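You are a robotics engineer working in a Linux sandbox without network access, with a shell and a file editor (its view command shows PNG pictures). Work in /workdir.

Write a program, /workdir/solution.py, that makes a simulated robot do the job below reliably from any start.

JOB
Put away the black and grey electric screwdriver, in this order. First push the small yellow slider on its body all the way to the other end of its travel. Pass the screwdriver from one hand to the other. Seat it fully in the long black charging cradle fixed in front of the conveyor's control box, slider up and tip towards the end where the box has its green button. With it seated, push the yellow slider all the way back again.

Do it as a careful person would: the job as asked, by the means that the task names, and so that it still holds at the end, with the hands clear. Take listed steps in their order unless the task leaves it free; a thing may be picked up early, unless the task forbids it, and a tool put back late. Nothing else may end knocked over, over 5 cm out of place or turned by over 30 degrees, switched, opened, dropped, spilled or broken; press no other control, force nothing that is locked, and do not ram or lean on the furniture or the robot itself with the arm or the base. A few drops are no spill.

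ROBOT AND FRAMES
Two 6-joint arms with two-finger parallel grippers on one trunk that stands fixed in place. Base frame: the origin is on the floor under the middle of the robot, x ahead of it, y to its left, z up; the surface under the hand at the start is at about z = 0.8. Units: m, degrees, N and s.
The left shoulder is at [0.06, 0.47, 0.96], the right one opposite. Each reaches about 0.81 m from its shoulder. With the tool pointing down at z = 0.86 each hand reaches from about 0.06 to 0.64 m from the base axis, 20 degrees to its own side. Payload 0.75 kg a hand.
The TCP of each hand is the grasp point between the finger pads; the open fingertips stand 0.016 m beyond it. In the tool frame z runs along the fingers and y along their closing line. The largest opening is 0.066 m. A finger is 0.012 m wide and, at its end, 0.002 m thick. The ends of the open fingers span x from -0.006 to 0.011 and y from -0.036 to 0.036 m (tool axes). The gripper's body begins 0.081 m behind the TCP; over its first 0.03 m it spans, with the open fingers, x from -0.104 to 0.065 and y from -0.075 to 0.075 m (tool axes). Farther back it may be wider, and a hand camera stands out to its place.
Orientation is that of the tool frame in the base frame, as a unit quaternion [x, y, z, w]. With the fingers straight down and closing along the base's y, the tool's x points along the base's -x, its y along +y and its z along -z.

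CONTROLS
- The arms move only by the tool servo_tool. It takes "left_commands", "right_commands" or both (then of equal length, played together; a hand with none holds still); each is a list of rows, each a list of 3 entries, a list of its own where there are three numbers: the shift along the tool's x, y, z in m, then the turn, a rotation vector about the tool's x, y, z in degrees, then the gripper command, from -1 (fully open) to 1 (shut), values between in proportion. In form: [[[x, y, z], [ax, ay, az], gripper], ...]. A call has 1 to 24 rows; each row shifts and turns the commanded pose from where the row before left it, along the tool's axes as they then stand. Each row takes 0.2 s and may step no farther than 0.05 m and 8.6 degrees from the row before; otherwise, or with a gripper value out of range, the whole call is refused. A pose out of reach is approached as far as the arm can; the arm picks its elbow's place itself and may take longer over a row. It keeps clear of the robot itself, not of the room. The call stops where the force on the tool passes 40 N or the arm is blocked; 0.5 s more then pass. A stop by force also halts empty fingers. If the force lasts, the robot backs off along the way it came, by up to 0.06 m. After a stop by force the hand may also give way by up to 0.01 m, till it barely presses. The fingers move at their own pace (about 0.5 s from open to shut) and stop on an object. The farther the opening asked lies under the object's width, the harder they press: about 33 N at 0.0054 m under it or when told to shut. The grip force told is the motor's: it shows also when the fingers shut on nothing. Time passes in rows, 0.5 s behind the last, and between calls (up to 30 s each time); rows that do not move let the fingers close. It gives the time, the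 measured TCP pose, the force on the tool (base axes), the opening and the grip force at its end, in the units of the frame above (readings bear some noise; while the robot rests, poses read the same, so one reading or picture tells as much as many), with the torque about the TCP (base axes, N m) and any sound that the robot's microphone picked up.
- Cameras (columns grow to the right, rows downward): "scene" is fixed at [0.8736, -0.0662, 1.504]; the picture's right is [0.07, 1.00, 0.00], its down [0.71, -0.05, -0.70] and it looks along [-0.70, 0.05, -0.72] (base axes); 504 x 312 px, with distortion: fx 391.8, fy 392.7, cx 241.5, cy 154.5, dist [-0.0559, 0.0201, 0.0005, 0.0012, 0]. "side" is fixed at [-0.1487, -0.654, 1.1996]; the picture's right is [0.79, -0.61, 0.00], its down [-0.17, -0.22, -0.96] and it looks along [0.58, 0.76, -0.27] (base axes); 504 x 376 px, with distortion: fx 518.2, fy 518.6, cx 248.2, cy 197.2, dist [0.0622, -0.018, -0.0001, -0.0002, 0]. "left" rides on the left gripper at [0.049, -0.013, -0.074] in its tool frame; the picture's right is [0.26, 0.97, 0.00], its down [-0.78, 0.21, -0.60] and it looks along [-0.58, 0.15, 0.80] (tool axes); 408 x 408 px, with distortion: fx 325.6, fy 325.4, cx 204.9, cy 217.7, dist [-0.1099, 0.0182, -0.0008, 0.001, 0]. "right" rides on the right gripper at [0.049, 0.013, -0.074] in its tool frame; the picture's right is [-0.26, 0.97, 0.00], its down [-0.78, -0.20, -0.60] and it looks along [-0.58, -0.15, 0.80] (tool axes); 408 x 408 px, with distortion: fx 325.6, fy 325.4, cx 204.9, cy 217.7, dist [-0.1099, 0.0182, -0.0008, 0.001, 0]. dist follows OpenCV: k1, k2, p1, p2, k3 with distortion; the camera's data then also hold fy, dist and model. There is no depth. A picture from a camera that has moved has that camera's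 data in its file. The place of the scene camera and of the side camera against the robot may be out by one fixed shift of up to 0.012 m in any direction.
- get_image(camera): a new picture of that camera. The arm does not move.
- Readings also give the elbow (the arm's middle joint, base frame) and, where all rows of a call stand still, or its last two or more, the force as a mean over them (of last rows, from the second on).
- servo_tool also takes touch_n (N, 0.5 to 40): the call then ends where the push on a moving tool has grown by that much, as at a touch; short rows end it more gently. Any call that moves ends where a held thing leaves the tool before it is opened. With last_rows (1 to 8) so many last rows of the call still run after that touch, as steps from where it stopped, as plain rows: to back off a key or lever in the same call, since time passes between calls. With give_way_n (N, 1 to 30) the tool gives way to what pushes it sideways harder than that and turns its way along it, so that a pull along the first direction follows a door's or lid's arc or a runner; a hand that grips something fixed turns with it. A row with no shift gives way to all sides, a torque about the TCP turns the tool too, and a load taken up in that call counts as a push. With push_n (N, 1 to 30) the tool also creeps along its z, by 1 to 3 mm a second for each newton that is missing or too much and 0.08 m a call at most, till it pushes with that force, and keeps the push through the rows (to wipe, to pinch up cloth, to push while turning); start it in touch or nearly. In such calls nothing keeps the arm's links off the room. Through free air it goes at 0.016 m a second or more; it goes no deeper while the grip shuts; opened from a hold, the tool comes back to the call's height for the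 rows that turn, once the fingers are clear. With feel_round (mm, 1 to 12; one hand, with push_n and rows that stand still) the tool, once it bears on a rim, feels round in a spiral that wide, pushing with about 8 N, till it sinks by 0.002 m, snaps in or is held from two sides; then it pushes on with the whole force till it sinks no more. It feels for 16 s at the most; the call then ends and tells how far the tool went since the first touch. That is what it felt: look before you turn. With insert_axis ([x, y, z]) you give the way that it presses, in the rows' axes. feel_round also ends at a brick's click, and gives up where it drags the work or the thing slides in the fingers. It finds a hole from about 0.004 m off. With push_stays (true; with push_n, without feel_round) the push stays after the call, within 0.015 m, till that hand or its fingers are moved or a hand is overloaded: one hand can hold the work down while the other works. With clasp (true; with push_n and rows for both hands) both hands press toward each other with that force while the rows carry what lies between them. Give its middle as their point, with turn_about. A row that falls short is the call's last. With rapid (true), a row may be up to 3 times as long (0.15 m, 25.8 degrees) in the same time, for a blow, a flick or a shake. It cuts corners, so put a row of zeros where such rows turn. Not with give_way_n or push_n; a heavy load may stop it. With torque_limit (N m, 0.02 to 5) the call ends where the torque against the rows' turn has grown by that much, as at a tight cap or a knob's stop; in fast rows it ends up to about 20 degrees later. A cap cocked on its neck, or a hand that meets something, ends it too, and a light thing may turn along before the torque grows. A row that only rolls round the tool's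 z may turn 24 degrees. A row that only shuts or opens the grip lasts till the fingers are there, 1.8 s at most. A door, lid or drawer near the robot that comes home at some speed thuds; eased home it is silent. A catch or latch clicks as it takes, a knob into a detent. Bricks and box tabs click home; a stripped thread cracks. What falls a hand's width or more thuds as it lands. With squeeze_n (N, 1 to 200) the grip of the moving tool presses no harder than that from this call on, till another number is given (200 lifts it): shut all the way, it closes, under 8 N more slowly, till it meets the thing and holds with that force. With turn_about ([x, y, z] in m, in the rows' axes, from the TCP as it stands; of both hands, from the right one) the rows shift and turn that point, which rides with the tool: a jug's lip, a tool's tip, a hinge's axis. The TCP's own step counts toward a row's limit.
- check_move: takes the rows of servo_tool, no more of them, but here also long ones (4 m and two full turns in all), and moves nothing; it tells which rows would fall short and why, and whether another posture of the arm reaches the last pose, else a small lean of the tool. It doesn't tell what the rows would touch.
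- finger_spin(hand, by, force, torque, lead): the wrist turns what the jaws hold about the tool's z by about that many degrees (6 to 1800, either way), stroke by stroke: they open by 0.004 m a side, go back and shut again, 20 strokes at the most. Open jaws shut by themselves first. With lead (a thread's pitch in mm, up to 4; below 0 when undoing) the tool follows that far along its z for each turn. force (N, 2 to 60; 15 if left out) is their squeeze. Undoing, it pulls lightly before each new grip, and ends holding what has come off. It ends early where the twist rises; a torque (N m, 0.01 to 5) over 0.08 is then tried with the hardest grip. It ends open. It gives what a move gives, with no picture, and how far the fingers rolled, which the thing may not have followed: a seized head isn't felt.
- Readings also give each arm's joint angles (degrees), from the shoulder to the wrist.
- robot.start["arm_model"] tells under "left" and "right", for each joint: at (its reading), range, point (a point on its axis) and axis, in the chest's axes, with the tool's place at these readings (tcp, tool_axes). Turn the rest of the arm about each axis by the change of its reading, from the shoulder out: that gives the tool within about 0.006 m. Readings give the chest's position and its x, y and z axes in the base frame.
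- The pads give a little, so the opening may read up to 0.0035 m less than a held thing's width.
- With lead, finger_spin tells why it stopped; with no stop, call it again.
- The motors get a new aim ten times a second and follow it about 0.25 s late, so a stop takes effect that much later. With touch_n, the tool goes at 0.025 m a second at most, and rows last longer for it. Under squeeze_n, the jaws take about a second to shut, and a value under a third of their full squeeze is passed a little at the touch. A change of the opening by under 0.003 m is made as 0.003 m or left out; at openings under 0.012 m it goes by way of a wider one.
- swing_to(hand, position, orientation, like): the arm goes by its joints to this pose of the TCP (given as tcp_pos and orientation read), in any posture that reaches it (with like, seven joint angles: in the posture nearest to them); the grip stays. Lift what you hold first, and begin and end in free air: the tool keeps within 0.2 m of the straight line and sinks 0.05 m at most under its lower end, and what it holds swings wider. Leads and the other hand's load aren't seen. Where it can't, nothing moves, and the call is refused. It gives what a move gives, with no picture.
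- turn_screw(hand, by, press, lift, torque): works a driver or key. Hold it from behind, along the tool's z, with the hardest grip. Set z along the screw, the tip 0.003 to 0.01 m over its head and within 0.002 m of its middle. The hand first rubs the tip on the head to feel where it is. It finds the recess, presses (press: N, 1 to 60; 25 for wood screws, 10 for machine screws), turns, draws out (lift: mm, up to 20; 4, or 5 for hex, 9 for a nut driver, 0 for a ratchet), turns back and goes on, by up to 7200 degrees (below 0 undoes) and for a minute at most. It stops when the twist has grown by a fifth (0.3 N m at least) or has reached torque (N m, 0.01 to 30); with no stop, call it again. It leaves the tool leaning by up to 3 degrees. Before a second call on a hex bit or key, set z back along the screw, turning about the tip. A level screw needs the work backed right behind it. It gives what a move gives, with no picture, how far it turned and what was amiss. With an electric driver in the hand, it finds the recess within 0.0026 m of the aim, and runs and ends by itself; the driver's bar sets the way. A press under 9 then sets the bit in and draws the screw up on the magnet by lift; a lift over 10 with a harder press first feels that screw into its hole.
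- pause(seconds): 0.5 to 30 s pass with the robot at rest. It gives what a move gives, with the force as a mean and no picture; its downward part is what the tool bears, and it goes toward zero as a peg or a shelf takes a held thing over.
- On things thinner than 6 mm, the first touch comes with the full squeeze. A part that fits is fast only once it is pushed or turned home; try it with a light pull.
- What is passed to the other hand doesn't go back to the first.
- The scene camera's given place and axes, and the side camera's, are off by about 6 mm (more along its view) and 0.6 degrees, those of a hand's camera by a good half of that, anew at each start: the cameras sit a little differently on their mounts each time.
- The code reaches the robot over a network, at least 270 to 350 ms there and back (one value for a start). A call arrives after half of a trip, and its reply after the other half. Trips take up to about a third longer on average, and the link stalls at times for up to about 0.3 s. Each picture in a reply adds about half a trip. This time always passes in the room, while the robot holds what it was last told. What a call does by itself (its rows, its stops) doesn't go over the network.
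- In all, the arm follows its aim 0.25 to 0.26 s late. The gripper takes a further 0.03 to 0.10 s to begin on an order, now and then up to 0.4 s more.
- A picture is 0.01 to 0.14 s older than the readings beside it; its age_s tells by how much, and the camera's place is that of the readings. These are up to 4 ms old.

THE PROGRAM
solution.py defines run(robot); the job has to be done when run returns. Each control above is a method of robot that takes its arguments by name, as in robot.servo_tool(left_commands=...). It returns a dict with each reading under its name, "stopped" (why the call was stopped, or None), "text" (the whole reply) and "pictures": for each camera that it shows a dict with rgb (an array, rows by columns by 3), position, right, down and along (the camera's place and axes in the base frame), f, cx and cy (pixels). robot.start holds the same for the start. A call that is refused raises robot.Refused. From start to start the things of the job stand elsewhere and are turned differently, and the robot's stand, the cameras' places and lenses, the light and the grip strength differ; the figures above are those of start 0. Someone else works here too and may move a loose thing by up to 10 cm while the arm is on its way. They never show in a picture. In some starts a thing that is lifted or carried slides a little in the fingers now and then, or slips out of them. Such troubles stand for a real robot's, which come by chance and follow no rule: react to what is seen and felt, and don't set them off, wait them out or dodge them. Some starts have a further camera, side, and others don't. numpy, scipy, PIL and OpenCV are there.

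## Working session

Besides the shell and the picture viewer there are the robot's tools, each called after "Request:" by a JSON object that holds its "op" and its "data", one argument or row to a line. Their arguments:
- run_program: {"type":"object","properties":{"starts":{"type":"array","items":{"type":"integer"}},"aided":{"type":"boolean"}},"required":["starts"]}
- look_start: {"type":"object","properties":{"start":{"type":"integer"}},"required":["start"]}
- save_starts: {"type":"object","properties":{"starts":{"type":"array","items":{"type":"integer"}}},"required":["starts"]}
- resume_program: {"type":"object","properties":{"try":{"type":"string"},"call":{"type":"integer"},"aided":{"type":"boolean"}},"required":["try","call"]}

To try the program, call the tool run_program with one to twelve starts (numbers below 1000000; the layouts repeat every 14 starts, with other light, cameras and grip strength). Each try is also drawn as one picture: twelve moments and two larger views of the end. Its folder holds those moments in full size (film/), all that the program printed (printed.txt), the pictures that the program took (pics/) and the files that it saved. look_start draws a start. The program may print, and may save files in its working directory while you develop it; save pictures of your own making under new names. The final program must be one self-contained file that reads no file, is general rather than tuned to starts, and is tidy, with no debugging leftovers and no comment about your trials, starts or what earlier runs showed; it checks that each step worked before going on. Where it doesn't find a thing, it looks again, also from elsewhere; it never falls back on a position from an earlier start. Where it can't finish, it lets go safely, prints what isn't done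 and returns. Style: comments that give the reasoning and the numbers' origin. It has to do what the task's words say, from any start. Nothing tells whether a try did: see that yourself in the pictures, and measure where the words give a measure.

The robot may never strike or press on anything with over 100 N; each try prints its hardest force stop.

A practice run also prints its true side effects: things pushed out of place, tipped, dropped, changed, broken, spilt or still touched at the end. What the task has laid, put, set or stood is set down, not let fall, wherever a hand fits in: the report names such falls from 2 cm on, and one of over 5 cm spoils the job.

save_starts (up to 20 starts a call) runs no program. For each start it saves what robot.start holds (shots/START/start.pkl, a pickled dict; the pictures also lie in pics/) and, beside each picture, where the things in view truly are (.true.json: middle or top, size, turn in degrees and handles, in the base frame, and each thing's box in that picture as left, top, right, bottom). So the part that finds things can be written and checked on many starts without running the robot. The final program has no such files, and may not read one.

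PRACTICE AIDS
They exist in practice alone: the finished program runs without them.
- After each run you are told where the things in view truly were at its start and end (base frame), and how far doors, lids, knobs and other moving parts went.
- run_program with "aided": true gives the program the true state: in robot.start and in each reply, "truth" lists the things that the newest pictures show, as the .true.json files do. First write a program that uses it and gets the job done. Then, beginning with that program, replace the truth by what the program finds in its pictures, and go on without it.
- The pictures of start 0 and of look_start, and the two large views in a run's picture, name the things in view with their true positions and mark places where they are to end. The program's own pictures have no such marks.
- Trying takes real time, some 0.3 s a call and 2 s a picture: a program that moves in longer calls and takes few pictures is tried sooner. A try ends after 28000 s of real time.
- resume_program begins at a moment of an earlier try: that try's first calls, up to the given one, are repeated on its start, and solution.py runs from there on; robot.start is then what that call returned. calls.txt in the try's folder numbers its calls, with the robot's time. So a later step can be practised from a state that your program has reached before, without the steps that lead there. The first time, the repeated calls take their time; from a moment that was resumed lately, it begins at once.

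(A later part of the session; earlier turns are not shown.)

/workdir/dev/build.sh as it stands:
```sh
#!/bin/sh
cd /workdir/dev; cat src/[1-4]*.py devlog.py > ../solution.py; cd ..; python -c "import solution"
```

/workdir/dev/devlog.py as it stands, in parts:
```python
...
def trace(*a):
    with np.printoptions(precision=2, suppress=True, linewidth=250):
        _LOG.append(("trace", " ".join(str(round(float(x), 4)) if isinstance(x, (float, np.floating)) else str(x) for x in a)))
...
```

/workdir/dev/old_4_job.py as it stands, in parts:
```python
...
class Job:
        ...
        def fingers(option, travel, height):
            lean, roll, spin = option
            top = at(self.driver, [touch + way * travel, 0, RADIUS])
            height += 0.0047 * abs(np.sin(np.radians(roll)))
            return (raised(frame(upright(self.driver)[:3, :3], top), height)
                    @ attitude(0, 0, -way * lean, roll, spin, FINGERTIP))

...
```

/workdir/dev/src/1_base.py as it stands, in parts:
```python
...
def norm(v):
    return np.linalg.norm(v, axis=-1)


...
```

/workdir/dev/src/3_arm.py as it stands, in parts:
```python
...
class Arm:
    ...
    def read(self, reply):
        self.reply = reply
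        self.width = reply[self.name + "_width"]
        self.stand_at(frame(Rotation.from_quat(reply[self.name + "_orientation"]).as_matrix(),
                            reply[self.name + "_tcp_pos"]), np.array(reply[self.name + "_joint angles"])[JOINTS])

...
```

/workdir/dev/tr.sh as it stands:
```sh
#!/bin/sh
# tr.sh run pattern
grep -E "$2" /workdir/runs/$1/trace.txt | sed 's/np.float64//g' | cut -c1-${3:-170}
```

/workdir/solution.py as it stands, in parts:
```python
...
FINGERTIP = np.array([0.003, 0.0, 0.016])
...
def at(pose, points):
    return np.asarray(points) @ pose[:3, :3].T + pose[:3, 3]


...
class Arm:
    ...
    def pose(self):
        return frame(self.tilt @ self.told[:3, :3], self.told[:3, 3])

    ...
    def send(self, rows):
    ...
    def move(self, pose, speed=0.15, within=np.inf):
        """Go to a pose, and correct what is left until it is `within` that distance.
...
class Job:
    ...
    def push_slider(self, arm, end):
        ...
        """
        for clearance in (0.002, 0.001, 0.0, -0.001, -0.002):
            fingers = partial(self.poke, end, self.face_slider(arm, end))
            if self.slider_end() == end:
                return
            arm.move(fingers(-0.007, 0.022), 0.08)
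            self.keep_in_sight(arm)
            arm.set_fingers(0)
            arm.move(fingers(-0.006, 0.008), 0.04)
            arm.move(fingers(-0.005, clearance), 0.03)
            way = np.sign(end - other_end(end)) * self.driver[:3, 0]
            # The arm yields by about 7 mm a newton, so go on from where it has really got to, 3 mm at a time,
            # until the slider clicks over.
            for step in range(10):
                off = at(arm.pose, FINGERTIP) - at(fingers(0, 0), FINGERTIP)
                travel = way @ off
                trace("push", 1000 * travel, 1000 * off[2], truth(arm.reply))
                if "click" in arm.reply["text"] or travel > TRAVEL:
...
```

Request:
{"op": "run_program", "data": {
  "starts": [16,20,21,22,23,24],
  "aided": true
}}

```text
start 16: the program ran to its end; ended at 207 s after 102 calls; force stops 0; side effects: none; picture: runs/012_start16/film.png
truly, at the start (base frame, m): screwdriver direction slider middle [0.351, 0.341, 0.841], slid to 0.0 (shut 0.0, open 0.009); electric screwdriver middle [0.362, 0.305, 0.819], turned -73.0 degrees; charging cradle top [0.517, -0.1, 0.812], turned -90.0 degrees; screwdriver chuck middle [0.334, 0.4, 0.819], slid to -0.0 (shut 0.0, open 0.003); screwdriver bit middle [0.327, 0.425, 0.819], turned to -0.0 degrees (shut 0.0, open 360.0); green start button middle [0.588, -0.098, 0.866], slid to -0.0 (shut 0.0, open 0.004); red stop button middle [0.588, -0.145, 0.866], slid to -0.0 (shut 0.0, open 0.004); pan head screw middle [0.591, 0.18, 0.807], turned 137.0 degrees; pan head screw middle [0.595, 0.192, 0.807], turned -62.0 degrees; belt direction switch middle [0.588, -0.197, 0.87], turned to 45.0 degrees (shut -45.0, open 45.0); steel screw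 dish middle [0.605, 0.184, 0.809], turned -90.0 degrees; pan head screw middle [0.605, 0.191, 0.807], turned 155.0 degrees; pan head screw middle [0.615, 0.18, 0.807], turned 142.0 degrees; pan head screw middle [0.603, 0.204, 0.807], turned 9.0 degrees; pan head screw middle [0.616, 0.192, 0.807], turned -68.0 degrees; belt speed dial middle [0.588, -0.252, 0.87], turned to 0.0 degrees (shut -135.0, open 135.0)
truly, at the end (base frame, m): screwdriver direction slider middle [0.518, -0.057, 0.853], slid to 0.0 (shut 0.0, open 0.009); electric screwdriver middle [0.518, -0.094, 0.831], turned -90.0 degrees; charging cradle top [0.517, -0.1, 0.812], turned -90.0 degrees; belt speed dial middle [0.588, -0.252, 0.87], turned to 0.0 degrees (shut -135.0, open 135.0); emergency stop button middle [0.615, -0.313, 0.884], slid to 0.0 (shut 0.0, open 0.006); contact block slider middle [0.536, -0.56, 0.845], slid to 0.045 (shut 0.0, open 0.045); lid middle [0.628, -0.46, 0.943], turned -90.0 degrees; belt direction switch middle [0.588, -0.197, 0.87], turned to 45.0 degrees (shut -45.0, open 45.0); detergent bottle middle [0.628, -0.46, 0.874], turned -90.0 degrees; red stop button middle [0.588, -0.145, 0.866], slid to -0.0 (shut 0.0, open 0.004); main switch middle [0.642, -0.24, 0.87], turned to 90.0 degrees (shut 0.0, open 90.0); pan head screw middle [0.595, 0.192, 0.807], turned -62.0 degrees; pan head screw middle [0.603, 0.204, 0.807], turned 9.0 degrees; black test lead middle [0.539, -0.644, 0.866]; pan head screw middle [0.605, 0.191, 0.807], turned 155.0 degrees; steel screw dish middle [0.605, 0.184, 0.809], turned -90.0 degrees
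truly, parts that move: screwdriver direction slider slides from 0 (shut) to 9 (open) mm: 0 at the start, 0 to 9 on the way, 0 at the end; screwdriver chuck slides from 0 (shut) to 3 (open) mm: -0 at the start, -0 to -0 on the way, -0 at the end; screwdriver bit turns from 0 (shut) to 360 (open) degrees: -0 at the start, -0 to -0 on the way, -0 at the end; green start button slides from 0 (shut) to 4 (open) mm: -0 at the start, -0 to -0 on the way, -0 at the end; red stop button slides from 0 (shut) to 4 (open) mm: -0 at the start, -0 to -0 on the way, -0 at the end; belt direction switch turns from -45 (shut) to 45 (open) degrees: 45 at the start, 45 to 45 on the way, 45 at the end; belt speed dial turns from -135 (shut) to 135 (open) degrees: 0 at the start, 0 to 0 on the way, 0 at the end; scan button slides from 0 (shut) to 2 (open) mm: -0 at the start, -0 to -0 on the way, -0 at the end
Done.

start 20: the program ran to its end; ended at 178 s after 90 calls; force stops 0; side effects: none; picture: runs/012_start20/film.png
truly, at the start (base frame, m): screwdriver direction slider middle [0.369, -0.006, 0.841], slid to 0.0 (shut 0.0, open 0.009); electric screwdriver middle [0.359, -0.042, 0.819], turned -106.0 degrees; charging cradle top [0.567, -0.05, 0.812], turned -90.0 degrees; screwdriver bit middle [0.394, 0.078, 0.819], turned to 0.0 degrees (shut 0.0, open 360.0); screwdriver chuck middle [0.387, 0.053, 0.819], slid to -0.0 (shut 0.0, open 0.003); steel screw dish middle [0.584, 0.085, 0.809], turned -90.0 degrees; belt speed dial middle [0.638, -0.202, 0.87], turned to 0.0 degrees (shut -135.0, open 135.0); belt direction switch middle [0.638, -0.147, 0.87], turned to 45.0 degrees (shut -45.0, open 45.0); emergency stop button middle [0.665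, -0.263, 0.884], slid to 0.0 (shut 0.0, open 0.006); red stop button middle [0.638, -0.095, 0.866], slid to -0.0 (shut 0.0, open 0.004); green start button middle [0.638, -0.048, 0.866], slid to -0.0 (shut 0.0, open 0.004); main switch middle [0.692, -0.19, 0.87], turned to 90.0 degrees (shut 0.0, open 90.0); lid middle [0.678, -0.41, 0.943], turned -90.0 degrees; detergent bottle middle [0.678, -0.41, 0.874], turned -90.0 degrees; contact block slider middle [0.586, -0.51, 0.845], slid to 0.045 (shut 0.0, open 0.045)
truly, at the end (base frame, m): screwdriver direction slider middle [0.568, -0.011, 0.853], slid to 0.0001 (shut 0.0, open 0.009); electric screwdriver middle [0.568, -0.048, 0.831], turned -90.0 degrees; charging cradle top [0.567, -0.05, 0.812], turned -90.0 degrees; contact block slider middle [0.586, -0.51, 0.845], slid to 0.045 (shut 0.0, open 0.045); lid middle [0.678, -0.41, 0.943], turned -90.0 degrees; black test lead middle [0.589, -0.594, 0.866]; emergency stop button middle [0.665, -0.263, 0.884], slid to 0.0 (shut 0.0, open 0.006); belt speed dial middle [0.638, -0.202, 0.87], turned to 0.0 degrees (shut -135.0, open 135.0); detergent bottle middle [0.678, -0.41, 0.874], turned -90.0 degrees; test supply switch middle [0.53, -0.695, 0.884], turned to -45.0 degrees (shut -45.0, open 45.0); belt direction switch middle [0.638, -0.147, 0.87], turned to 45.0 degrees (shut -45.0, open 45.0); screwdriver bit middle [0.569, 0.077, 0.831], turned to -0.0 degrees (shut 0.0, open 360.0); cross screwdriver middle [0.43, -0.74, 0.815], turned -86.0 degrees; steel screw dish middle [0.584, 0.085, 0.809], turned -90.0 degrees; screwdriver chuck middle [0.569, 0.051, 0.831], slid to -0.0 (shut 0.0, open 0.003); main switch middle [0.692, -0.19, 0.87], turned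 to 90.0 degrees (shut 0.0, open 90.0)
truly, parts that move: screwdriver direction slider slides from 0 (shut) to 9 (open) mm: 0 at the start, 0 to 9 on the way, 0.1 at the end; screwdriver bit turns from 0 (shut) to 360 (open) degrees: 0 at the start, 0 to 0 on the way, -0 at the end; screwdriver chuck slides from 0 (shut) to 3 (open) mm: -0 at the start, -0 to -0 on the way, -0 at the end; belt speed dial turns from -135 (shut) to 135 (open) degrees: 0 at the start, 0 to 0 on the way, 0 at the end; belt direction switch turns from -45 (shut) to 45 (open) degrees: 45 at the start, 45 to 45 on the way, 45 at the end; emergency stop button slides from 0 (shut) to 6 (open) mm: 0 at the start, 0 to 0 on the way, 0 at the end; red stop button slides from 0 (shut) to 4 (open) mm: -0 at the start, -0 to -0 on the way, -0 at the end; green start button slides from 0 (shut) to 4 (open) mm: -0 at the start, -0 to -0 on the way, -0 at the end
Done.

start 21: the program ran to its end; ended at 181 s after 92 calls; force stops 0; side effects: none; picture: runs/012_start21/film.png
truly, at the start (base frame, m): screwdriver direction slider middle [0.294, -0.026, 0.841], slid to 0.0 (shut 0.0, open 0.009); electric screwdriver middle [0.289, -0.063, 0.819], turned -97.0 degrees; charging cradle top [0.517, -0.15, 0.812], turned -90.0 degrees; screwdriver bit middle [0.304, 0.061, 0.819], turned to -0.0 degrees (shut 0.0, open 360.0); screwdriver chuck middle [0.301, 0.035, 0.819], slid to -0.0 (shut 0.0, open 0.003); belt speed dial middle [0.588, -0.302, 0.87], turned to 0.0 degrees (shut -135.0, open 135.0); emergency stop button middle [0.615, -0.363, 0.884], slid to 0.0 (shut 0.0, open 0.006); belt direction switch middle [0.588, -0.247, 0.87], turned to 45.0 degrees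 (shut -45.0, open 45.0); pan head screw middle [0.547, 0.006, 0.807], turned 9.0 degrees; red stop button middle [0.588, -0.195, 0.866], slid to -0.0 (shut 0.0, open 0.004); steel screw dish middle [0.549, -0.015, 0.809], turned -90.0 degrees; pan head screw middle [0.563, 0.003, 0.807], turned 61.0 degrees; lid middle [0.628, -0.51, 0.943], turned -90.0 degrees; main switch middle [0.642, -0.29, 0.87], turned to 90.0 degrees (shut 0.0, open 90.0); green start button middle [0.588, -0.148, 0.866], slid to -0.0 (shut 0.0, open 0.004); detergent bottle middle [0.628, -0.51, 0.874], turned -90.0 degrees
truly, at the end (base frame, m): screwdriver direction slider middle [0.516, -0.111, 0.853], slid to 0.0 (shut 0.0, open 0.009); electric screwdriver middle [0.516, -0.148, 0.831], turned -90.0 degrees; charging cradle top [0.517, -0.15, 0.812], turned -90.0 degrees; belt speed dial middle [0.588, -0.302, 0.87], turned to 0.0 degrees (shut -135.0, open 135.0); emergency stop button middle [0.615, -0.363, 0.884], slid to 0.0 (shut 0.0, open 0.006); belt direction switch middle [0.588, -0.247, 0.87], turned to 45.0 degrees (shut -45.0, open 45.0); red stop button middle [0.588, -0.195, 0.866], slid to -0.0 (shut 0.0, open 0.004); lid middle [0.628, -0.51, 0.943], turned -90.0 degrees; main switch middle [0.642, -0.29, 0.87], turned to 90.0 degrees (shut 0.0, open 90.0); contact block slider middle [0.536, -0.61, 0.845], slid to 0.045 (shut 0.0, open 0.045); detergent bottle middle [0.628, -0.51, 0.874], turned -90.0 degrees; green start button middle [0.588, -0.148, 0.866], slid to -0.0 (shut 0.0, open 0.004); yellow code scanner middle [0.535, 0.61, 0.813], turned -90.0 degrees; screwdriver chuck middle [0.516, -0.049, 0.831], slid to -0.0 (shut 0.0, open 0.003); black test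 lead middle [0.539, -0.694, 0.866]; screwdriver bit middle [0.516, -0.024, 0.831], turned to 0.0 degrees (shut 0.0, open 360.0)
truly, parts that move: screwdriver direction slider slides from 0 (shut) to 9 (open) mm: 0 at the start, 0 to 9 on the way, 0 at the end; screwdriver bit turns from 0 (shut) to 360 (open) degrees: -0 at the start, -0 to -0 on the way, 0 at the end; screwdriver chuck slides from 0 (shut) to 3 (open) mm: -0 at the start, -0 to -0 on the way, -0 at the end; belt speed dial turns from -135 (shut) to 135 (open) degrees: 0 at the start, 0 to 0 on the way, 0 at the end; emergency stop button slides from 0 (shut) to 6 (open) mm: 0 at the start, 0 to 0 on the way, 0 at the end; belt direction switch turns from -45 (shut) to 45 (open) degrees: 45 at the start, 45 to 45 on the way, 45 at the end; red stop button slides from 0 (shut) to 4 (open) mm: -0 at the start, -0 to -0 on the way, -0 at the end; main switch turns from 0 (shut) to 90 (open) degrees: 90 at the start, 90 to 90 on the way, 90 at the end
Done.

start 22: the program ran to its end; ended at 181 s after 90 calls; force stops 0; side effects: none; picture: runs/012_start22/film.png
truly, at the start (base frame, m): screwdriver direction slider middle [0.339, -0.02, 0.841], slid to 0.0 (shut 0.0, open 0.009); electric screwdriver middle [0.352, -0.055, 0.819], turned -69.0 degrees; charging cradle top [0.517, -0.15, 0.812], turned -90.0 degrees; screwdriver bit middle [0.309, 0.062, 0.819], turned to -0.0 degrees (shut 0.0, open 360.0); screwdriver chuck middle [0.318, 0.038, 0.819], slid to -0.0 (shut 0.0, open 0.003); pan head screw middle [0.527, -0.007, 0.807], turned -62.0 degrees; pan head screw middle [0.536, 0.005, 0.807], turned 9.0 degrees; pan head screw middle [0.538, -0.008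, 0.807], turned 155.0 degrees; steel screw dish middle [0.538, -0.015, 0.809], turned -90.0 degrees; pan head screw middle [0.535, -0.021, 0.807], turned 19.0 degrees; pan head screw middle [0.552, 0.003, 0.807], turned 61.0 degrees; pan head screw middle [0.549, -0.007, 0.807], turned -68.0 degrees; pan head screw middle [0.548, -0.019, 0.807], turned 142.0 degrees; pan head screw middle [0.559, -0.02, 0.807], turned 111.0 degrees; red stop button middle [0.588, -0.195, 0.866], slid to -0.0 (shut 0.0, open 0.004); green start button middle [0.588, -0.148, 0.866], slid to -0.0 (shut 0.0, open 0.004)
truly, at the end (base frame, m): screwdriver direction slider middle [0.518, -0.114, 0.853], slid to 0.0001 (shut 0.0, open 0.009); electric screwdriver middle [0.518, -0.151, 0.831], turned -90.0 degrees; charging cradle top [0.517, -0.15, 0.812], turned -90.0 degrees; belt speed dial middle [0.588, -0.302, 0.87], turned to 0.0 degrees (shut -135.0, open 135.0); belt direction switch middle [0.588, -0.247, 0.87], turned to 45.0 degrees (shut -45.0, open 45.0); emergency stop button middle [0.615, -0.363, 0.884], slid to 0.0 (shut 0.0, open 0.006); red stop button middle [0.588, -0.195, 0.866], slid to -0.0 (shut 0.0, open 0.004); lid middle [0.628, -0.51, 0.943], turned -90.0 degrees; main switch middle [0.642, -0.29, 0.87], turned to 90.0 degrees (shut 0.0, open 90.0); contact block slider middle [0.536, -0.61, 0.845], slid to 0.045 (shut 0.0, open 0.045); green start button middle [0.588, -0.148, 0.866], slid to -0.0 (shut 0.0, open 0.004); detergent bottle middle [0.628, -0.51, 0.874], turned -90.0 degrees; yellow code scanner middle [0.535, 0.61, 0.813], turned -90.0 degrees; screwdriver chuck middle [0.518, -0.052, 0.831], slid to -0.0 (shut 0.0, open 0.003); black test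 lead middle [0.539, -0.694, 0.866]; screwdriver bit middle [0.518, -0.026, 0.831], turned to 0.0 degrees (shut 0.0, open 360.0)
truly, parts that move: screwdriver direction slider slides from 0 (shut) to 9 (open) mm: 0 at the start, 0 to 9 on the way, 0.1 at the end; screwdriver bit turns from 0 (shut) to 360 (open) degrees: -0 at the start, -0 to -0 on the way, 0 at the end; screwdriver chuck slides from 0 (shut) to 3 (open) mm: -0 at the start, -0 to -0 on the way, -0 at the end; red stop button slides from 0 (shut) to 4 (open) mm: -0 at the start, -0 to -0 on the way, -0 at the end; green start button slides from 0 (shut) to 4 (open) mm: -0 at the start, -0 to -0 on the way, -0 at the end; belt direction switch turns from -45 (shut) to 45 (open) degrees: 45 at the start, 45 to 45 on the way, 45 at the end; belt speed dial turns from -135 (shut) to 135 (open) degrees: 0 at the start, 0 to 0 on the way, 0 at the end; emergency stop button slides from 0 (shut) to 6 (open) mm: 0 at the start, 0 to 0 on the way, 0 at the end
Done.

start 23: the program ran to its end; ended at 183 s after 89 calls; force stops 0; side effects: none; picture: runs/012_start23/film.png
truly, at the start (base frame, m): screwdriver direction slider middle [0.303, -0.019, 0.841], slid to 0.0 (shut 0.0, open 0.009); electric screwdriver middle [0.324, -0.05, 0.819], turned -55.0 degrees; charging cradle top [0.517, -0.15, 0.812], turned -90.0 degrees; screwdriver bit middle [0.252, 0.052, 0.819], turned to 0.0 degrees (shut 0.0, open 360.0); screwdriver chuck middle [0.267, 0.031, 0.819], slid to -0.0 (shut 0.0, open 0.003); belt direction switch middle [0.588, -0.247, 0.87], turned to 45.0 degrees (shut -45.0, open 45.0); belt speed dial middle [0.588, -0.302, 0.87], turned to 0.0 degrees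 (shut -135.0, open 135.0); red stop button middle [0.588, -0.195, 0.866], slid to -0.0 (shut 0.0, open 0.004); emergency stop button middle [0.615, -0.363, 0.884], slid to 0.0 (shut 0.0, open 0.006); green start button middle [0.588, -0.148, 0.866], slid to -0.0 (shut 0.0, open 0.004); pan head screw middle [0.591, 0.02, 0.807], turned 137.0 degrees; pan head screw middle [0.594, 0.032, 0.807], turned -62.0 degrees; main switch middle [0.642, -0.29, 0.87], turned to 90.0 degrees (shut 0.0, open 90.0); pan head screw middle [0.603, 0.045, 0.807], turned 9.0 degrees; pan head screw middle [0.602, 0.018, 0.807], turned 19.0 degrees; steel screw dish middle [0.605, 0.024, 0.809], turned -90.0 degrees
truly, at the end (base frame, m): screwdriver direction slider middle [0.516, -0.116, 0.853], slid to 0.0001 (shut 0.0, open 0.009); electric screwdriver middle [0.516, -0.153, 0.831], turned -90.0 degrees; charging cradle top [0.517, -0.15, 0.812], turned -90.0 degrees; belt speed dial middle [0.588, -0.302, 0.87], turned to 0.0 degrees (shut -135.0, open 135.0); emergency stop button middle [0.615, -0.363, 0.884], slid to 0.0 (shut 0.0, open 0.006); belt direction switch middle [0.588, -0.247, 0.87], turned to 45.0 degrees (shut -45.0, open 45.0); red stop button middle [0.588, -0.195, 0.866], slid to -0.0 (shut 0.0, open 0.004); lid middle [0.628, -0.51, 0.943], turned -90.0 degrees; main switch middle [0.642, -0.29, 0.87], turned to 90.0 degrees (shut 0.0, open 90.0); contact block slider middle [0.536, -0.61, 0.845], slid to 0.045 (shut 0.0, open 0.045); green start button middle [0.588, -0.148, 0.866], slid to -0.0 (shut 0.0, open 0.004); detergent bottle middle [0.628, -0.51, 0.874], turned -90.0 degrees; yellow code scanner middle [0.535, 0.61, 0.813], turned -90.0 degrees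; scan button middle [0.535, 0.622, 0.826], slid to -0.0 (shut 0.0, open 0.002); screwdriver chuck middle [0.516, -0.054, 0.831], slid to -0.0 (shut 0.0, open 0.003); black test lead middle [0.539, -0.694, 0.866]
truly, parts that move: screwdriver direction slider slides from 0 (shut) to 9 (open) mm: 0 at the start, 0 to 9 on the way, 0.1 at the end; screwdriver bit turns from 0 (shut) to 360 (open) degrees: 0 at the start, 0 to 0 on the way, 0 at the end; screwdriver chuck slides from 0 (shut) to 3 (open) mm: -0 at the start, -0 to -0 on the way, -0 at the end; belt direction switch turns from -45 (shut) to 45 (open) degrees: 45 at the start, 45 to 45 on the way, 45 at the end; belt speed dial turns from -135 (shut) to 135 (open) degrees: 0 at the start, 0 to 0 on the way, 0 at the end; red stop button slides from 0 (shut) to 4 (open) mm: -0 at the start, -0 to -0 on the way, -0 at the end; emergency stop button slides from 0 (shut) to 6 (open) mm: 0 at the start, 0 to 0 on the way, 0 at the end; green start button slides from 0 (shut) to 4 (open) mm: -0 at the start, -0 to -0 on the way, -0 at the end
Done.

start 24: the program ran to its end; ended at 244 s after 127 calls; force stops 0; side effects: none; picture: runs/012_start24/film.png
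truly, at the start (base frame, m): screwdriver direction slider middle [0.334, -0.016, 0.841], slid to 0.0 (shut 0.0, open 0.009); electric screwdriver middle [0.339, -0.053, 0.819], turned -82.0 degrees; charging cradle top [0.517, -0.1, 0.812], turned -90.0 degrees; screwdriver bit middle [0.321, 0.07, 0.819], turned to -0.0 degrees (shut 0.0, open 360.0); screwdriver chuck middle [0.325, 0.045, 0.819], slid to -0.0 (shut 0.0, open 0.003); belt direction switch middle [0.588, -0.197, 0.87], turned to 45.0 degrees (shut -45.0, open 45.0); red stop button middle [0.588, -0.145, 0.866], slid to -0.0 (shut 0.0, open 0.004); belt speed dial middle [0.588, -0.252, 0.87], turned to 0.0 degrees (shut -135.0, open 135.0); green start button middle [0.588, -0.098, 0.866], slid to -0.0 (shut 0.0, open 0.004); emergency stop button middle [0.615, -0.313, 0.884], slid to 0.0 (shut 0.0, open 0.006); main switch middle [0.642, -0.24, 0.87], turned to 90.0 degrees (shut 0.0, open 90.0); pan head screw middle [0.504, 0.031, 0.807], turned 137.0 degrees; pan head screw middle [0.515, 0.029, 0.807], turned 19.0 degrees; pan head screw middle [0.533, 0.021, 0.807], turned 168.0 degrees; steel screw dish middle [0.518, 0.035, 0.809], turned -90.0 degrees; pan head screw middle [0.508, 0.043, 0.807], turned -62.0 degrees
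truly, at the end (base frame, m): screwdriver direction slider middle [0.518, -0.063, 0.853], slid to 0.0 (shut 0.0, open 0.009); electric screwdriver middle [0.518, -0.1, 0.831], turned -90.0 degrees; charging cradle top [0.517, -0.1, 0.812], turned -90.0 degrees; belt speed dial middle [0.588, -0.252, 0.87], turned to 0.0 degrees (shut -135.0, open 135.0); emergency stop button middle [0.615, -0.313, 0.884], slid to 0.0 (shut 0.0, open 0.006); contact block slider middle [0.536, -0.56, 0.845], slid to 0.045 (shut 0.0, open 0.045); lid middle [0.628, -0.46, 0.943], turned -90.0 degrees; belt direction switch middle [0.588, -0.197, 0.87], turned to 45.0 degrees (shut -45.0, open 45.0); detergent bottle middle [0.628, -0.46, 0.874], turned -90.0 degrees; red stop button middle [0.588, -0.145, 0.866], slid to -0.0 (shut 0.0, open 0.004); main switch middle [0.642, -0.24, 0.87], turned to 90.0 degrees (shut 0.0, open 90.0); black test lead middle [0.539, -0.644, 0.866]; green start button middle [0.588, -0.098, 0.866], slid to -0.0 (shut 0.0, open 0.004); pan head screw middle [0.516, 0.055, 0.807], turned 9.0 degrees; pan head screw middle [0.508, 0.043, 0.807], turned -62.0 degrees; pan head screw middle [0.532, 0.053, 0.807], turned 61.0 degrees
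truly, parts that move: screwdriver direction slider slides from 0 (shut) to 9 (open) mm: 0 at the start, 0 to 9 on the way, 0 at the end; screwdriver bit turns from 0 (shut) to 360 (open) degrees: -0 at the start, -0 to -0 on the way, -0 at the end; screwdriver chuck slides from 0 (shut) to 3 (open) mm: -0 at the start, -0 to -0 on the way, -0 at the end; belt direction switch turns from -45 (shut) to 45 (open) degrees: 45 at the start, 45 to 45 on the way, 45 at the end; red stop button slides from 0 (shut) to 4 (open) mm: -0 at the start, -0 to -0 on the way, -0 at the end; belt speed dial turns from -135 (shut) to 135 (open) degrees: 0 at the start, 0 to 0 on the way, 0 at the end; green start button slides from 0 (shut) to 4 (open) mm: -0 at the start, -0 to -0 on the way, -0 at the end; emergency stop button slides from 0 (shut) to 6 (open) mm: 0 at the start, 0 to 0 on the way, 0 at the end
Done.
```

```bash
cd /workdir/dev; ./tr.sh 012_start16 'push|seat\?|lowered|SOUND|TROUBLE|AWK|slid \[' 190; echo; ./tr.sh 012_start24 'push|seat\?|lowered|SOUND|TROUBLE|AWK|see ' 190
```

```text
32 push -5.1365 5.1374 | TRUE [0.362, 0.305, 0.819] y-73.0 t0 s0.0
33 push -3.3852 5.0389 | TRUE [0.362, 0.305, 0.819] y-73.0 t0 s0.0
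34 push -1.2011 4.9412 | TRUE [0.363, 0.305, 0.819] y-74.0 t0 s0.0
35 push 3.0577 5.0899 | TRUE [0.363, 0.304, 0.819] y-74.0 t0 s0.0001
36 push 5.7236 5.052 | TRUE [0.363, 0.303, 0.819] y-73.0 t0 s0.0015
37 push 8.4774 5.1384 | TRUE [0.363, 0.303, 0.819] y-73.0 t0 s0.0043
38 SOUND heard: click
38 push 9.4283 4.9154 | TRUE [0.363, 0.303, 0.819] y-73.0 t0 s0.009
56 slid [ 0.61  0.13  0.33 -0.26  0.12 -0.13] 0.0374
70 slid [ 0.    0.03 -0.04  0.1   0.06  0.03] 0.0371
73 slid [-0.05 -0.04  0.27  0.17 -0.22 -0.04] 0.0371
75 lowered (3.4 0.6 -0.8 h0.4 s0.3 r-0.0) | TRUE [0.518, -0.098, 0.831] y-90.0 t2 s0.009
80 seat? [ 3.73 -1.04 -5.23] (3.7 -1.1 -4.5 h0.0 s-1.1 r-2.8) | TRUE [0.518, -0.098, 0.831] y-90.0 t2 s0.009
88 push -5.0326 3.0592 | TRUE [0.518, -0.097, 0.831] y-90.0 t1 s0.009
89 push -2.468 2.9827 | TRUE [0.518, -0.097, 0.831] y-90.0 t0 s0.009
90 push 0.3495 2.8874 | TRUE [0.518, -0.097, 0.831] y-90.0 t0 s0.0089
91 push 1.1096 2.788 | TRUE [0.518, -0.097, 0.831] y-90.0 t0 s0.0085
92 push 1.7618 2.3443 | TRUE [0.518, -0.096, 0.831] y-90.0 t0 s0.0081
93 push 6.3798 3.1588 | TRUE [0.518, -0.095, 0.831] y-90.0 t0 s0.0045
94 SOUND heard: click
94 push 12.1734 2.9167 | TRUE [0.518, -0.094, 0.831] y-90.0 t0 s-0.0
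100 seat? [ 7.   -0.82 -5.69] (7.0 -1.0 -5.1 h0.3 s-0.9 r-0.8) | TRUE [0.518, -0.094, 0.831] y-90.0 t0 s0.0

21 see left OK 0.99 132 slider 0.0368 (338.3 -49.8 814.7 h97.3 s-1.0 r2.5) tip [ 42.33  38.22 134.29] | TRUE [0.339, -0.053, 0.819] y-82.0 t0 s0.0
23 see left OK 0.91 165 slider 0.037 (344.8 -47.5 816.7 h98.1 s0.4 r-0.6) tip [52.47  0.05 77.76] | TRUE [0.339, -0.053, 0.819] y-82.0 t0 s0.0
25 see left OK 0.94 171 slider 0.037 (344.0 -48.4 817.1 h98.1 s0.0 r0.1) tip [51.52  0.59 79.82] | TRUE [0.339, -0.053, 0.819] y-82.0 t0 s0.0
27 see left OK 0.78 124 slider 0.0365 (344.8 -49.0 817.8 h97.2 s-1.9 r-0.8) tip [48.78  1.32 42.32] | TRUE [0.339, -0.053, 0.819] y-82.0 t0 s0.0
30 push -5.6612 4.6117 | TRUE [0.339, -0.053, 0.819] y-82.0 t0 s0.0
31 push -0.9263 4.6379 | TRUE [0.339, -0.054, 0.819] y-82.0 t0 s0.0
32 push 1.7679 4.6058 | TRUE [0.339, -0.055, 0.819] y-82.0 t0 s0.0
33 push 3.1978 4.7186 | TRUE [0.339, -0.055, 0.819] y-82.0 t0 s0.0
34 push 6.9476 4.5397 | TRUE [0.34, -0.058, 0.819] y-82.0 t0 s0.0008
35 push 9.5086 4.6433 | TRUE [0.34, -0.059, 0.819] y-82.0 t0 s0.0021
39 see left OK 0.88 150 slider 0.0373 (343.4 -53.1 817.2 h98.2 s1.7 r0.4) tip [49.13 -1.79 46.47] | TRUE [0.34, -0.059, 0.819] y-82.0 t0 s0.0001
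41 see left OK 0.88 160 slider 0.037 (344.1 -54.0 816.6 h98.2 s0.4 r0.4) tip [51.7   0.35 81.02] | TRUE [0.34, -0.059, 0.819] y-82.0 t0 s0.0001
43 see left OK 0.78 129 slider 0.0364 (345.2 -55.5 817.7 h97.2 s-2.3 r-0.8) tip [49.55  0.09 43.19] | TRUE [0.34, -0.059, 0.819] y-82.0 t0 s0.0001
46 push -5.1309 4.9972 | TRUE [0.34, -0.059, 0.819] y-82.0 t0 s0.0001
47 push 0.0579 5.1116 | TRUE [0.34, -0.06, 0.819] y-82.0 t0 s0.0
48 push 2.1485 4.872 | TRUE [0.34, -0.06, 0.819] y-82.0 t0 s0.0002
49 push 4.5541 5.0207 | TRUE [0.34, -0.062, 0.819] y-82.0 t0 s0.0006
50 push 8.5617 4.986 | TRUE [0.34, -0.063, 0.819] y-82.0 t0 s0.0028
51 push 9.0155 5.0635 | TRUE [0.34, -0.063, 0.819] y-82.0 t0 s0.0033
52 SOUND heard: click
55 see left OK 0.81 144 slider 0.0373 (344.2 -56.7 816.8 h98.2 s2.0 r0.5) tip [45.4  -0.11 50.28] | TRUE [0.34, -0.063, 0.819] y-82.0 t0 s0.0001
57 see left OK 0.93 166 slider 0.0369 (344.9 -58.5 816.9 h98.2 s0.1 r0.1) tip [52.3  -0.1  79.38] | TRUE [0.34, -0.063, 0.819] y-82.0 t0 s0.0001
59 see left OK 0.76 121 slider 0.0365 (345.7 -59.6 817.7 h97.4 s-1.7 r-0.7) tip [50.07  1.35 41.37] | TRUE [0.34, -0.063, 0.819] y-82.0 t0 s0.0001
62 push -4.4773 4.2976 | TRUE [0.34, -0.064, 0.819] y-82.0 t0 s0.0
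63 push -1.592 4.4874 | TRUE [0.34, -0.064, 0.819] y-82.0 t0 s0.0
64 push 1.3168 4.6757 | TRUE [0.34, -0.064, 0.819] y-82.0 t0 s0.0
65 push 4.2301 4.5869 | TRUE [0.341, -0.066, 0.819] y-82.0 t0 s0.0007
66 push 7.0153 4.4711 | TRUE [0.341, -0.068, 0.819] y-82.0 t0 s0.0018
67 push 8.7575 4.4557 | TRUE [0.341, -0.068, 0.819] y-82.0 t0 s0.0032
68 SOUND heard: click
68 push 11.117 4.3882 | TRUE [0.341, -0.068, 0.819] y-82.0 t0 s0.0089
72 see left OK 0.81 140 slider 0.0273 (345.3 -62.4 815.9 h97.6 s-0.1 r0.1) tip [45.18 -0.68 51.95] | TRUE [0.341, -0.068, 0.819] y-82.0 t0 s0.009
75 see left OK 1.0 126 slider 0.0268 (343.9 -59.8 820.1 h98.4 s2.5 r0.9) tip [ 9.07 -2.26 47.68] | TRUE [0.341, -0.068, 0.819] y-82.0 t0 s0.009
77 see left OK 0.91 136 slider 0.0267 (345.0 -62.5 820.7 h98.4 s-0.2 r0.2) tip [13.43  1.11 22.69] | TRUE [0.341, -0.068, 0.819] y-82.0 t0 s0.009
80 see left OK 0.52 65 slider 0.0288 (345.5 -65.1 820.9 h98.4 s-0.4 r0.3) tip [ 13.81   0.15 -10.17] | TRUE [0.341, -0.068, 0.819] y-82.0 t0 s0.009
84 see left OK 0.67 87 slider 0.0283 (357.8 -0.9 847.0 h89.6 s-0.7 r-0.4) tip [ 13.14   0.22 -10.18] | TRUE [0.354, -0.004, 0.844] y-90.0 t0 s0.009
87 see right OK 0.94 130 slider None (353.3 0.1 845.0 h89.7 s1.4 r-0.4) tip [-74.48  -6.37  36.15] | TRUE [0.354, -0.003, 0.846] y-90.0 t0 s0.009
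89 see right OK 0.91 164 slider None (351.5 1.0 846.6 h89.9 s1.0 r-0.4) tip [-63.47  -3.64  -9.22] | TRUE [0.354, -0.003, 0.847] y-90.0 t0 s0.009
92 see right OK 0.89 186 slider None (352.3 1.3 846.9 h89.8 s0.6 r-0.4) tip [-17.62  -0.19  -8.43] | TRUE [0.354, -0.003, 0.848] y-90.0 t1 s0.009
94 see right OK 0.87 145 slider None (352.0 1.3 847.2 h89.5 s0.8 r-0.4) tip [-17.56  -2.    -8.43] | TRUE [0.354, -0.003, 0.848] y-91.0 t1 s0.009
98 see right OK 0.97 159 slider None (350.4 1.2 842.6 h89.7 s0.2 r-0.1) tip [-17.55  -2.01  -8.44] | TRUE [0.352, -0.003, 0.844] y-90.0 t0 s0.009
101 see right OK 0.98 161 slider None (435.2 -97.3 862.5 h89.5 s-0.1 r0.2) tip [-17.53  -2.    -8.65] | TRUE [0.437, -0.101, 0.864] y-90.0 t1 s0.009
103 lowered (0.7 -1.3 -0.2 h-0.0 s0.3 r0.1) | TRUE [0.518, -0.101, 0.831] y-90.0 t1 s0.009
108 see right OK 0.99 79 slider 0.0278 (517.3 -96.7 825.7 h90.0 s-1.0 r-0.6) tip [11.37 10.11 49.45] | TRUE [0.518, -0.101, 0.831] y-90.0 t0 s0.009
108 seat? [ 0.54 -1.77 -4.32] (0.5 -1.8 -3.7 h0.1 s-1.0 r-0.6) | TRUE [0.518, -0.101, 0.831] y-90.0 t0 s0.009
111 see right OK 0.96 68 slider 0.0277 (518.2 -99.8 826.3 h89.0 s-2.2 r-0.2) tip [12.42  1.25 77.99] | TRUE [0.518, -0.101, 0.831] y-90.0 t0 s0.009
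113 see right OK 0.9 69 slider 0.0277 (517.6 -99.5 828.0 h88.9 s-2.4 r-0.4) tip [12.65 -1.57 40.55] | TRUE [0.518, -0.101, 0.831] y-90.0 t0 s0.009
116 push -4.2597 2.5403 | TRUE [0.518, -0.101, 0.831] y-90.0 t0 s0.009
117 push -2.6759 2.4399 | TRUE [0.518, -0.1, 0.831] y-90.0 t0 s0.009
118 push -0.9728 2.379 | TRUE [0.518, -0.1, 0.831] y-90.0 t0 s0.009
119 push 1.4651 2.4203 | TRUE [0.518, -0.1, 0.831] y-90.0 t0 s0.0082
120 SOUND heard: click
120 push 7.0441 2.5862 | TRUE [0.518, -0.1, 0.831] y-90.0 t0 s0.0001
123 see right OK 0.86 64 slider 0.0369 (518.1 -99.2 827.3 h88.8 s-2.5 r-0.0) tip [17.47  0.59 49.41] | TRUE [0.518, -0.1, 0.831] y-90.0 t0 s0.0
125 see right OK 0.97 77 slider 0.037 (517.3 -96.3 825.6 h90.0 s-0.9 r-0.1) tip [12.25 11.77 48.93] | TRUE [0.518, -0.1, 0.831] y-90.0 t0 s0.0
125 seat? [ 1.01 -1.78 -4.33] (1.0 -1.8 -3.7 h0.1 s-0.9 r-0.1) | TRUE [0.518, -0.1, 0.831] y-90.0 t0 s0.0
```

```bash
cd /workdir/dev; cat > pushstat.py <<'EOF'
import sys,glob,re,numpy as np
for d in sorted(sum((glob.glob('/workdir/runs/'+g) for g in sys.argv[1:]),[])):
    try: L=open(d+'/trace.txt').read().split('\n')
    except: continue
    groups=[];last=-10
    for l in L:
        m=re.match(r'(\d+) push (\S+) (\S+) \| TRUE \[(.*?)\] y(\S+) t(\S+) s(\S+)',l)
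        if m:
            n=int(m[1])
            if n-last>2: groups.append([])
            last=n
            groups[-1].append((float(m[2]),float(m[3]),np.array(eval(m[4])),float(m[7]) if m[7]!='None' else np.nan))
    for g in groups:
        print(d.split('/')[-1],'C' if g[0][2][2]>.825 else 'T','n',len(g),'h',' '.join('%.1f'%e[1] for e in g),'| drag',' '.join('%.0f'%(1000*np.linalg.norm(e[2]-g[0][2])) for e in g),'| tr %.1f'%g[-1][0],'s %.1f'%(1000*g[-1][3]))
EOF
python pushstat.py '010_*' '011_*' '012_*'
```

```text
010_start10 T n 5 h 5.2 5.2 5.3 5.4 5.2 | drag 0 0 0 0 0 | tr 6.0 s 8.9
010_start10 C n 6 h 3.4 1.4 1.1 3.3 0.9 1.1 | drag 0 0 0 0 0 1 | tr 8.6 s 0.1
010_start11 T n 4 h 3.7 1.8 2.1 1.7 | drag 0 0 0 0 | tr 5.0 s 8.9
010_start11 C n 6 h 3.0 3.2 3.2 2.4 2.7 3.0 | drag 0 0 0 0 0 0 | tr 9.0 s 0.1
010_start12 T n 5 h 2.8 2.5 2.4 2.5 3.3 | drag 0 0 0 0 0 | tr 7.8 s 8.9
010_start12 C n 6 h 1.4 1.2 2.2 1.3 1.2 2.4 | drag 0 0 0 1 1 1 | tr 8.4 s 0.1
010_start13 T n 5 h 4.7 4.7 4.8 4.7 4.9 | drag 0 0 0 0 1 | tr 7.8 s 8.9
010_start13 C n 6 h 1.6 1.7 1.6 1.4 1.1 0.7 | drag 0 1 1 1 1 1 | tr 9.4 s 0.1
010_start2 T n 6 h 5.5 5.6 5.7 5.7 5.8 5.7 | drag 0 0 0 0 0 0 | tr 8.6 s 8.9
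010_start2 C n 5 h 3.1 3.2 3.0 2.8 3.7 | drag 0 0 1 1 1 | tr 7.7 s 0.1
010_start5 T n 5 h 2.9 2.5 2.3 2.1 2.2 | drag 0 0 0 1 1 | tr 7.4 s 8.9
010_start5 C n 5 h 2.0 2.3 2.1 2.0 2.6 | drag 0 0 1 1 1 | tr 9.2 s 0.1
010_start6 T n 6 h 3.0 3.0 3.0 2.9 2.9 3.0 | drag 0 0 0 0 0 0 | tr 9.2 s 9.0
010_start6 C n 6 h 4.6 1.9 1.9 1.9 2.3 1.4 | drag 0 0 0 1 1 1 | tr 10.0 s 0.1
011_start14 T n 4 h 2.1 1.4 1.4 1.7 | drag 0 0 0 0 | tr 5.3 s 8.9
011_start14 C n 7 h 2.8 2.8 2.8 3.1 2.7 2.8 2.9 | drag 0 1 0 0 0 1 1 | tr 8.8 s 0.1
011_start15 T n 7 h 4.7 4.5 4.8 4.5 4.4 4.4 4.5 | drag 0 0 0 1 2 2 2 | tr 11.7 s 9.0
011_start15 C n 5 h 1.6 2.6 2.4 1.9 2.3 | drag 0 0 0 0 0 | tr 8.3 s 0.1
011_start16 T n 7 h 5.0 5.1 5.1 5.1 5.0 5.3 5.5 | drag 0 0 0 1 1 4 4 | tr 9.5 s 3.9
011_start16 C n 7 h 3.7 3.5 3.5 3.8 3.5 3.6 3.7 | drag 0 0 0 0 0 1 1 | tr 10.3 s 4.8
011_start16 C n 6 h 3.0 2.8 2.8 3.0 2.7 2.8 | drag 0 0 0 1 1 3 | tr 7.7 s 0.1
011_start17 T n 4 h 2.8 2.9 3.1 2.9 | drag 0 1 1 1 | tr 4.9 s 8.9
011_start17 C n 6 h 2.5 2.6 2.6 2.5 2.5 2.5 | drag 0 1 1 1 1 1 | tr 8.3 s 0.1
011_start18 T n 5 h 2.9 1.4 1.5 1.2 3.8 | drag 0 0 0 0 0 | tr 6.5 s 8.9
011_start18 C n 7 h 3.2 3.2 3.1 3.1 3.4 3.3 3.4 | drag 0 0 0 0 1 2 2 | tr 10.6 s 0.0
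011_start19 T n 6 h 5.5 5.6 5.3 5.4 5.6 5.4 | drag 0 0 0 0 0 0 | tr 9.8 s 8.9
011_start19 C n 6 h 2.0 2.0 2.4 2.1 2.1 2.2 | drag 0 0 0 0 0 0 | tr 10.0 s -0.0
011_start20 T n 7 h 5.0 5.1 5.2 5.1 5.1 5.0 5.0 | drag 0 0 0 0 0 0 0 | tr 8.6 s 8.9
011_start20 C n 6 h 4.3 2.7 3.2 3.0 2.5 1.9 | drag 0 0 0 0 1 1 | tr 8.4 s 0.1
011_start5 T n 5 h 2.7 2.8 2.6 2.6 2.7 | drag 0 0 0 1 2 | tr 7.5 s 8.9
011_start5 C n 8 h 3.3 3.1 3.0 2.8 2.7 3.2 3.1 2.9 | drag 0 0 0 0 0 1 2 3 | tr 12.8 s 0.1
012_start16 T n 7 h 5.1 5.0 4.9 5.1 5.1 5.1 4.9 | drag 0 0 1 1 2 2 2 | tr 9.4 s 9.0
012_start16 C n 7 h 3.1 3.0 2.9 2.8 2.3 3.2 2.9 | drag 0 0 0 0 1 2 3 | tr 12.2 s -0.0
012_start20 T n 5 h 4.5 4.6 4.8 4.6 4.5 | drag 0 0 0 0 0 | tr 9.0 s 8.9
012_start20 C n 5 h 2.5 3.5 3.0 2.8 2.2 | drag 0 0 0 0 1 | tr 7.7 s 0.1
012_start21 T n 4 h 2.6 3.5 2.6 3.8 | drag 0 0 0 0 | tr 8.1 s 8.9
012_start21 C n 6 h 2.3 2.3 2.5 2.4 2.6 2.4 | drag 0 1 1 1 1 2 | tr 7.9 s 0.1
012_start22 T n 5 h 4.4 4.4 4.7 4.6 4.5 | drag 0 1 1 1 1 | tr 7.1 s 8.9
012_start22 C n 5 h 2.7 2.8 2.7 2.7 2.4 | drag 0 0 0 0 0 | tr 6.8 s 0.1
012_start23 T n 4 h 1.7 1.6 1.7 2.6 | drag 0 0 0 0 | tr 4.5 s 8.9
012_start23 C n 5 h 2.9 2.2 2.0 2.2 2.3 | drag 0 0 0 0 0 | tr 8.6 s 0.1
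012_start24 T n 6 h 4.6 4.6 4.6 4.7 4.5 4.6 | drag 0 1 2 2 5 6 | tr 9.5 s 2.1
012_start24 T n 6 h 5.0 5.1 4.9 5.0 5.0 5.1 | drag 0 1 1 3 4 4 | tr 9.0 s 3.3
012_start24 T n 7 h 4.3 4.5 4.7 4.6 4.5 4.5 4.4 | drag 0 0 0 2 4 4 4 | tr 11.1 s 8.9
012_start24 C n 5 h 2.5 2.4 2.4 2.4 2.6 | drag 0 1 1 1 1 | tr 7.0 s 0.1
```

```bash
cd /workdir/dev; ./tr.sh 012_start24 '^(2[89]|3[0-5]|6[0-3]) play' 200
cat > exp1.py <<'EOF'
import re
s=open('/workdir/solution.py').read()
s=s.replace('''            arm.move(fingers(-0.006, 0.008), 0.04)
''','''            arm.move(fingers(-0.007, 0.008), 0.04)
            hs=[]
            for k in range(9):
                hs.append(1000*(at(arm.pose, FINGERTIP) - at(fingers(0, 0), FINGERTIP))[2])
                arm.send([[(arm.pose[:3,:3].T@(-0.002*Z)).tolist(),[0,0,0],arm.grip]]+[[[0,0,0],[0,0,0],arm.grip]]*2)
            trace("PROBE",arm.name,np.array(hs),fingers.args[1])
            arm.send([[(arm.pose[:3,:3].T@(0.006*Z)).tolist(),[0,0,0],arm.grip]]*3)
            arm.move(fingers(-0.007, 0.022), 0.04)
            arm.move(fingers(-0.006, 0.008), 0.04)
''')
open('/workdir/solution.py','w').write(s)
EOF
./build.sh; python exp1.py
```

```text
29 play left 3 dq [-0.48  0.3   3.06  2.48 -4.89 -3.7 ] short [ 0.28 -0.02  0.16] mm [-1.51 -0.37 -0.83] [1.4, -2.5, 4.6] 86
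30 play left 2 dq [ 0.34  0.69  0.2  -0.27 -0.92 -0.19] short [ 0.11  0.34 -0.06] mm [-1.49 -0.86 -2.63] [2.0, -0.6, 11.6] 87
31 play left 2 dq [ 0.33  0.94 -1.15  0.08  0.38  0.69] short [0.11 0.26 0.04] mm [-1.18 -0.13 -2.63] [-5.3, 11.0, 7.5] 85
32 play left 2 dq [ 0.28  0.49 -0.94 -0.26  0.62  0.55] short [ 0.09 -0.1   0.22] mm [-1.   -0.38  0.01] [-8.3, 17.2, 5.8] 84
33 play left 2 dq [ 0.24  0.31 -0.52 -0.    0.03  0.49] short [ 0.15  0.18 -0.28] mm [-0.66 -1.65 -0.09] [-7.4, 16.1, 7.0] 84
34 play left 2 dq [ 0.23  0.4  -0.69 -0.08  0.22  0.32] short [-0.03 -0.01 -0.05] mm [-0.48  0.63  0.11] [-8.5, 18.7, 5.3] 83
35 play left 2 dq [ 0.17  0.57 -1.12 -0.18  0.77  0.18] short [ 0.12  0.03 -0.09] mm [-0.2  -0.49  0.01] [-9.0, 17.4, 6.9] 82
61 play left 3 dq [-0.36  0.42  2.42  1.53 -4.3  -2.81] short [ 0.16 -0.13  0.46] mm [-1.45  0.37 -1.08] [-1.5, 0.5, 4.2] 83
62 play left 2 dq [ 0.21  0.74  0.59  0.14 -1.39 -0.04] short [0.1  0.35 0.21] mm [-1.32  0.28 -4.28] [3.3, -1.0, 14.5] 83
63 play left 2 dq [ 0.32  0.97 -0.92 -0.18  0.16  0.34] short [ 0.13  0.58 -0.16] mm [-1.62 -0.87 -4.49] [-8.5, 18.5, 7.6] 82
```

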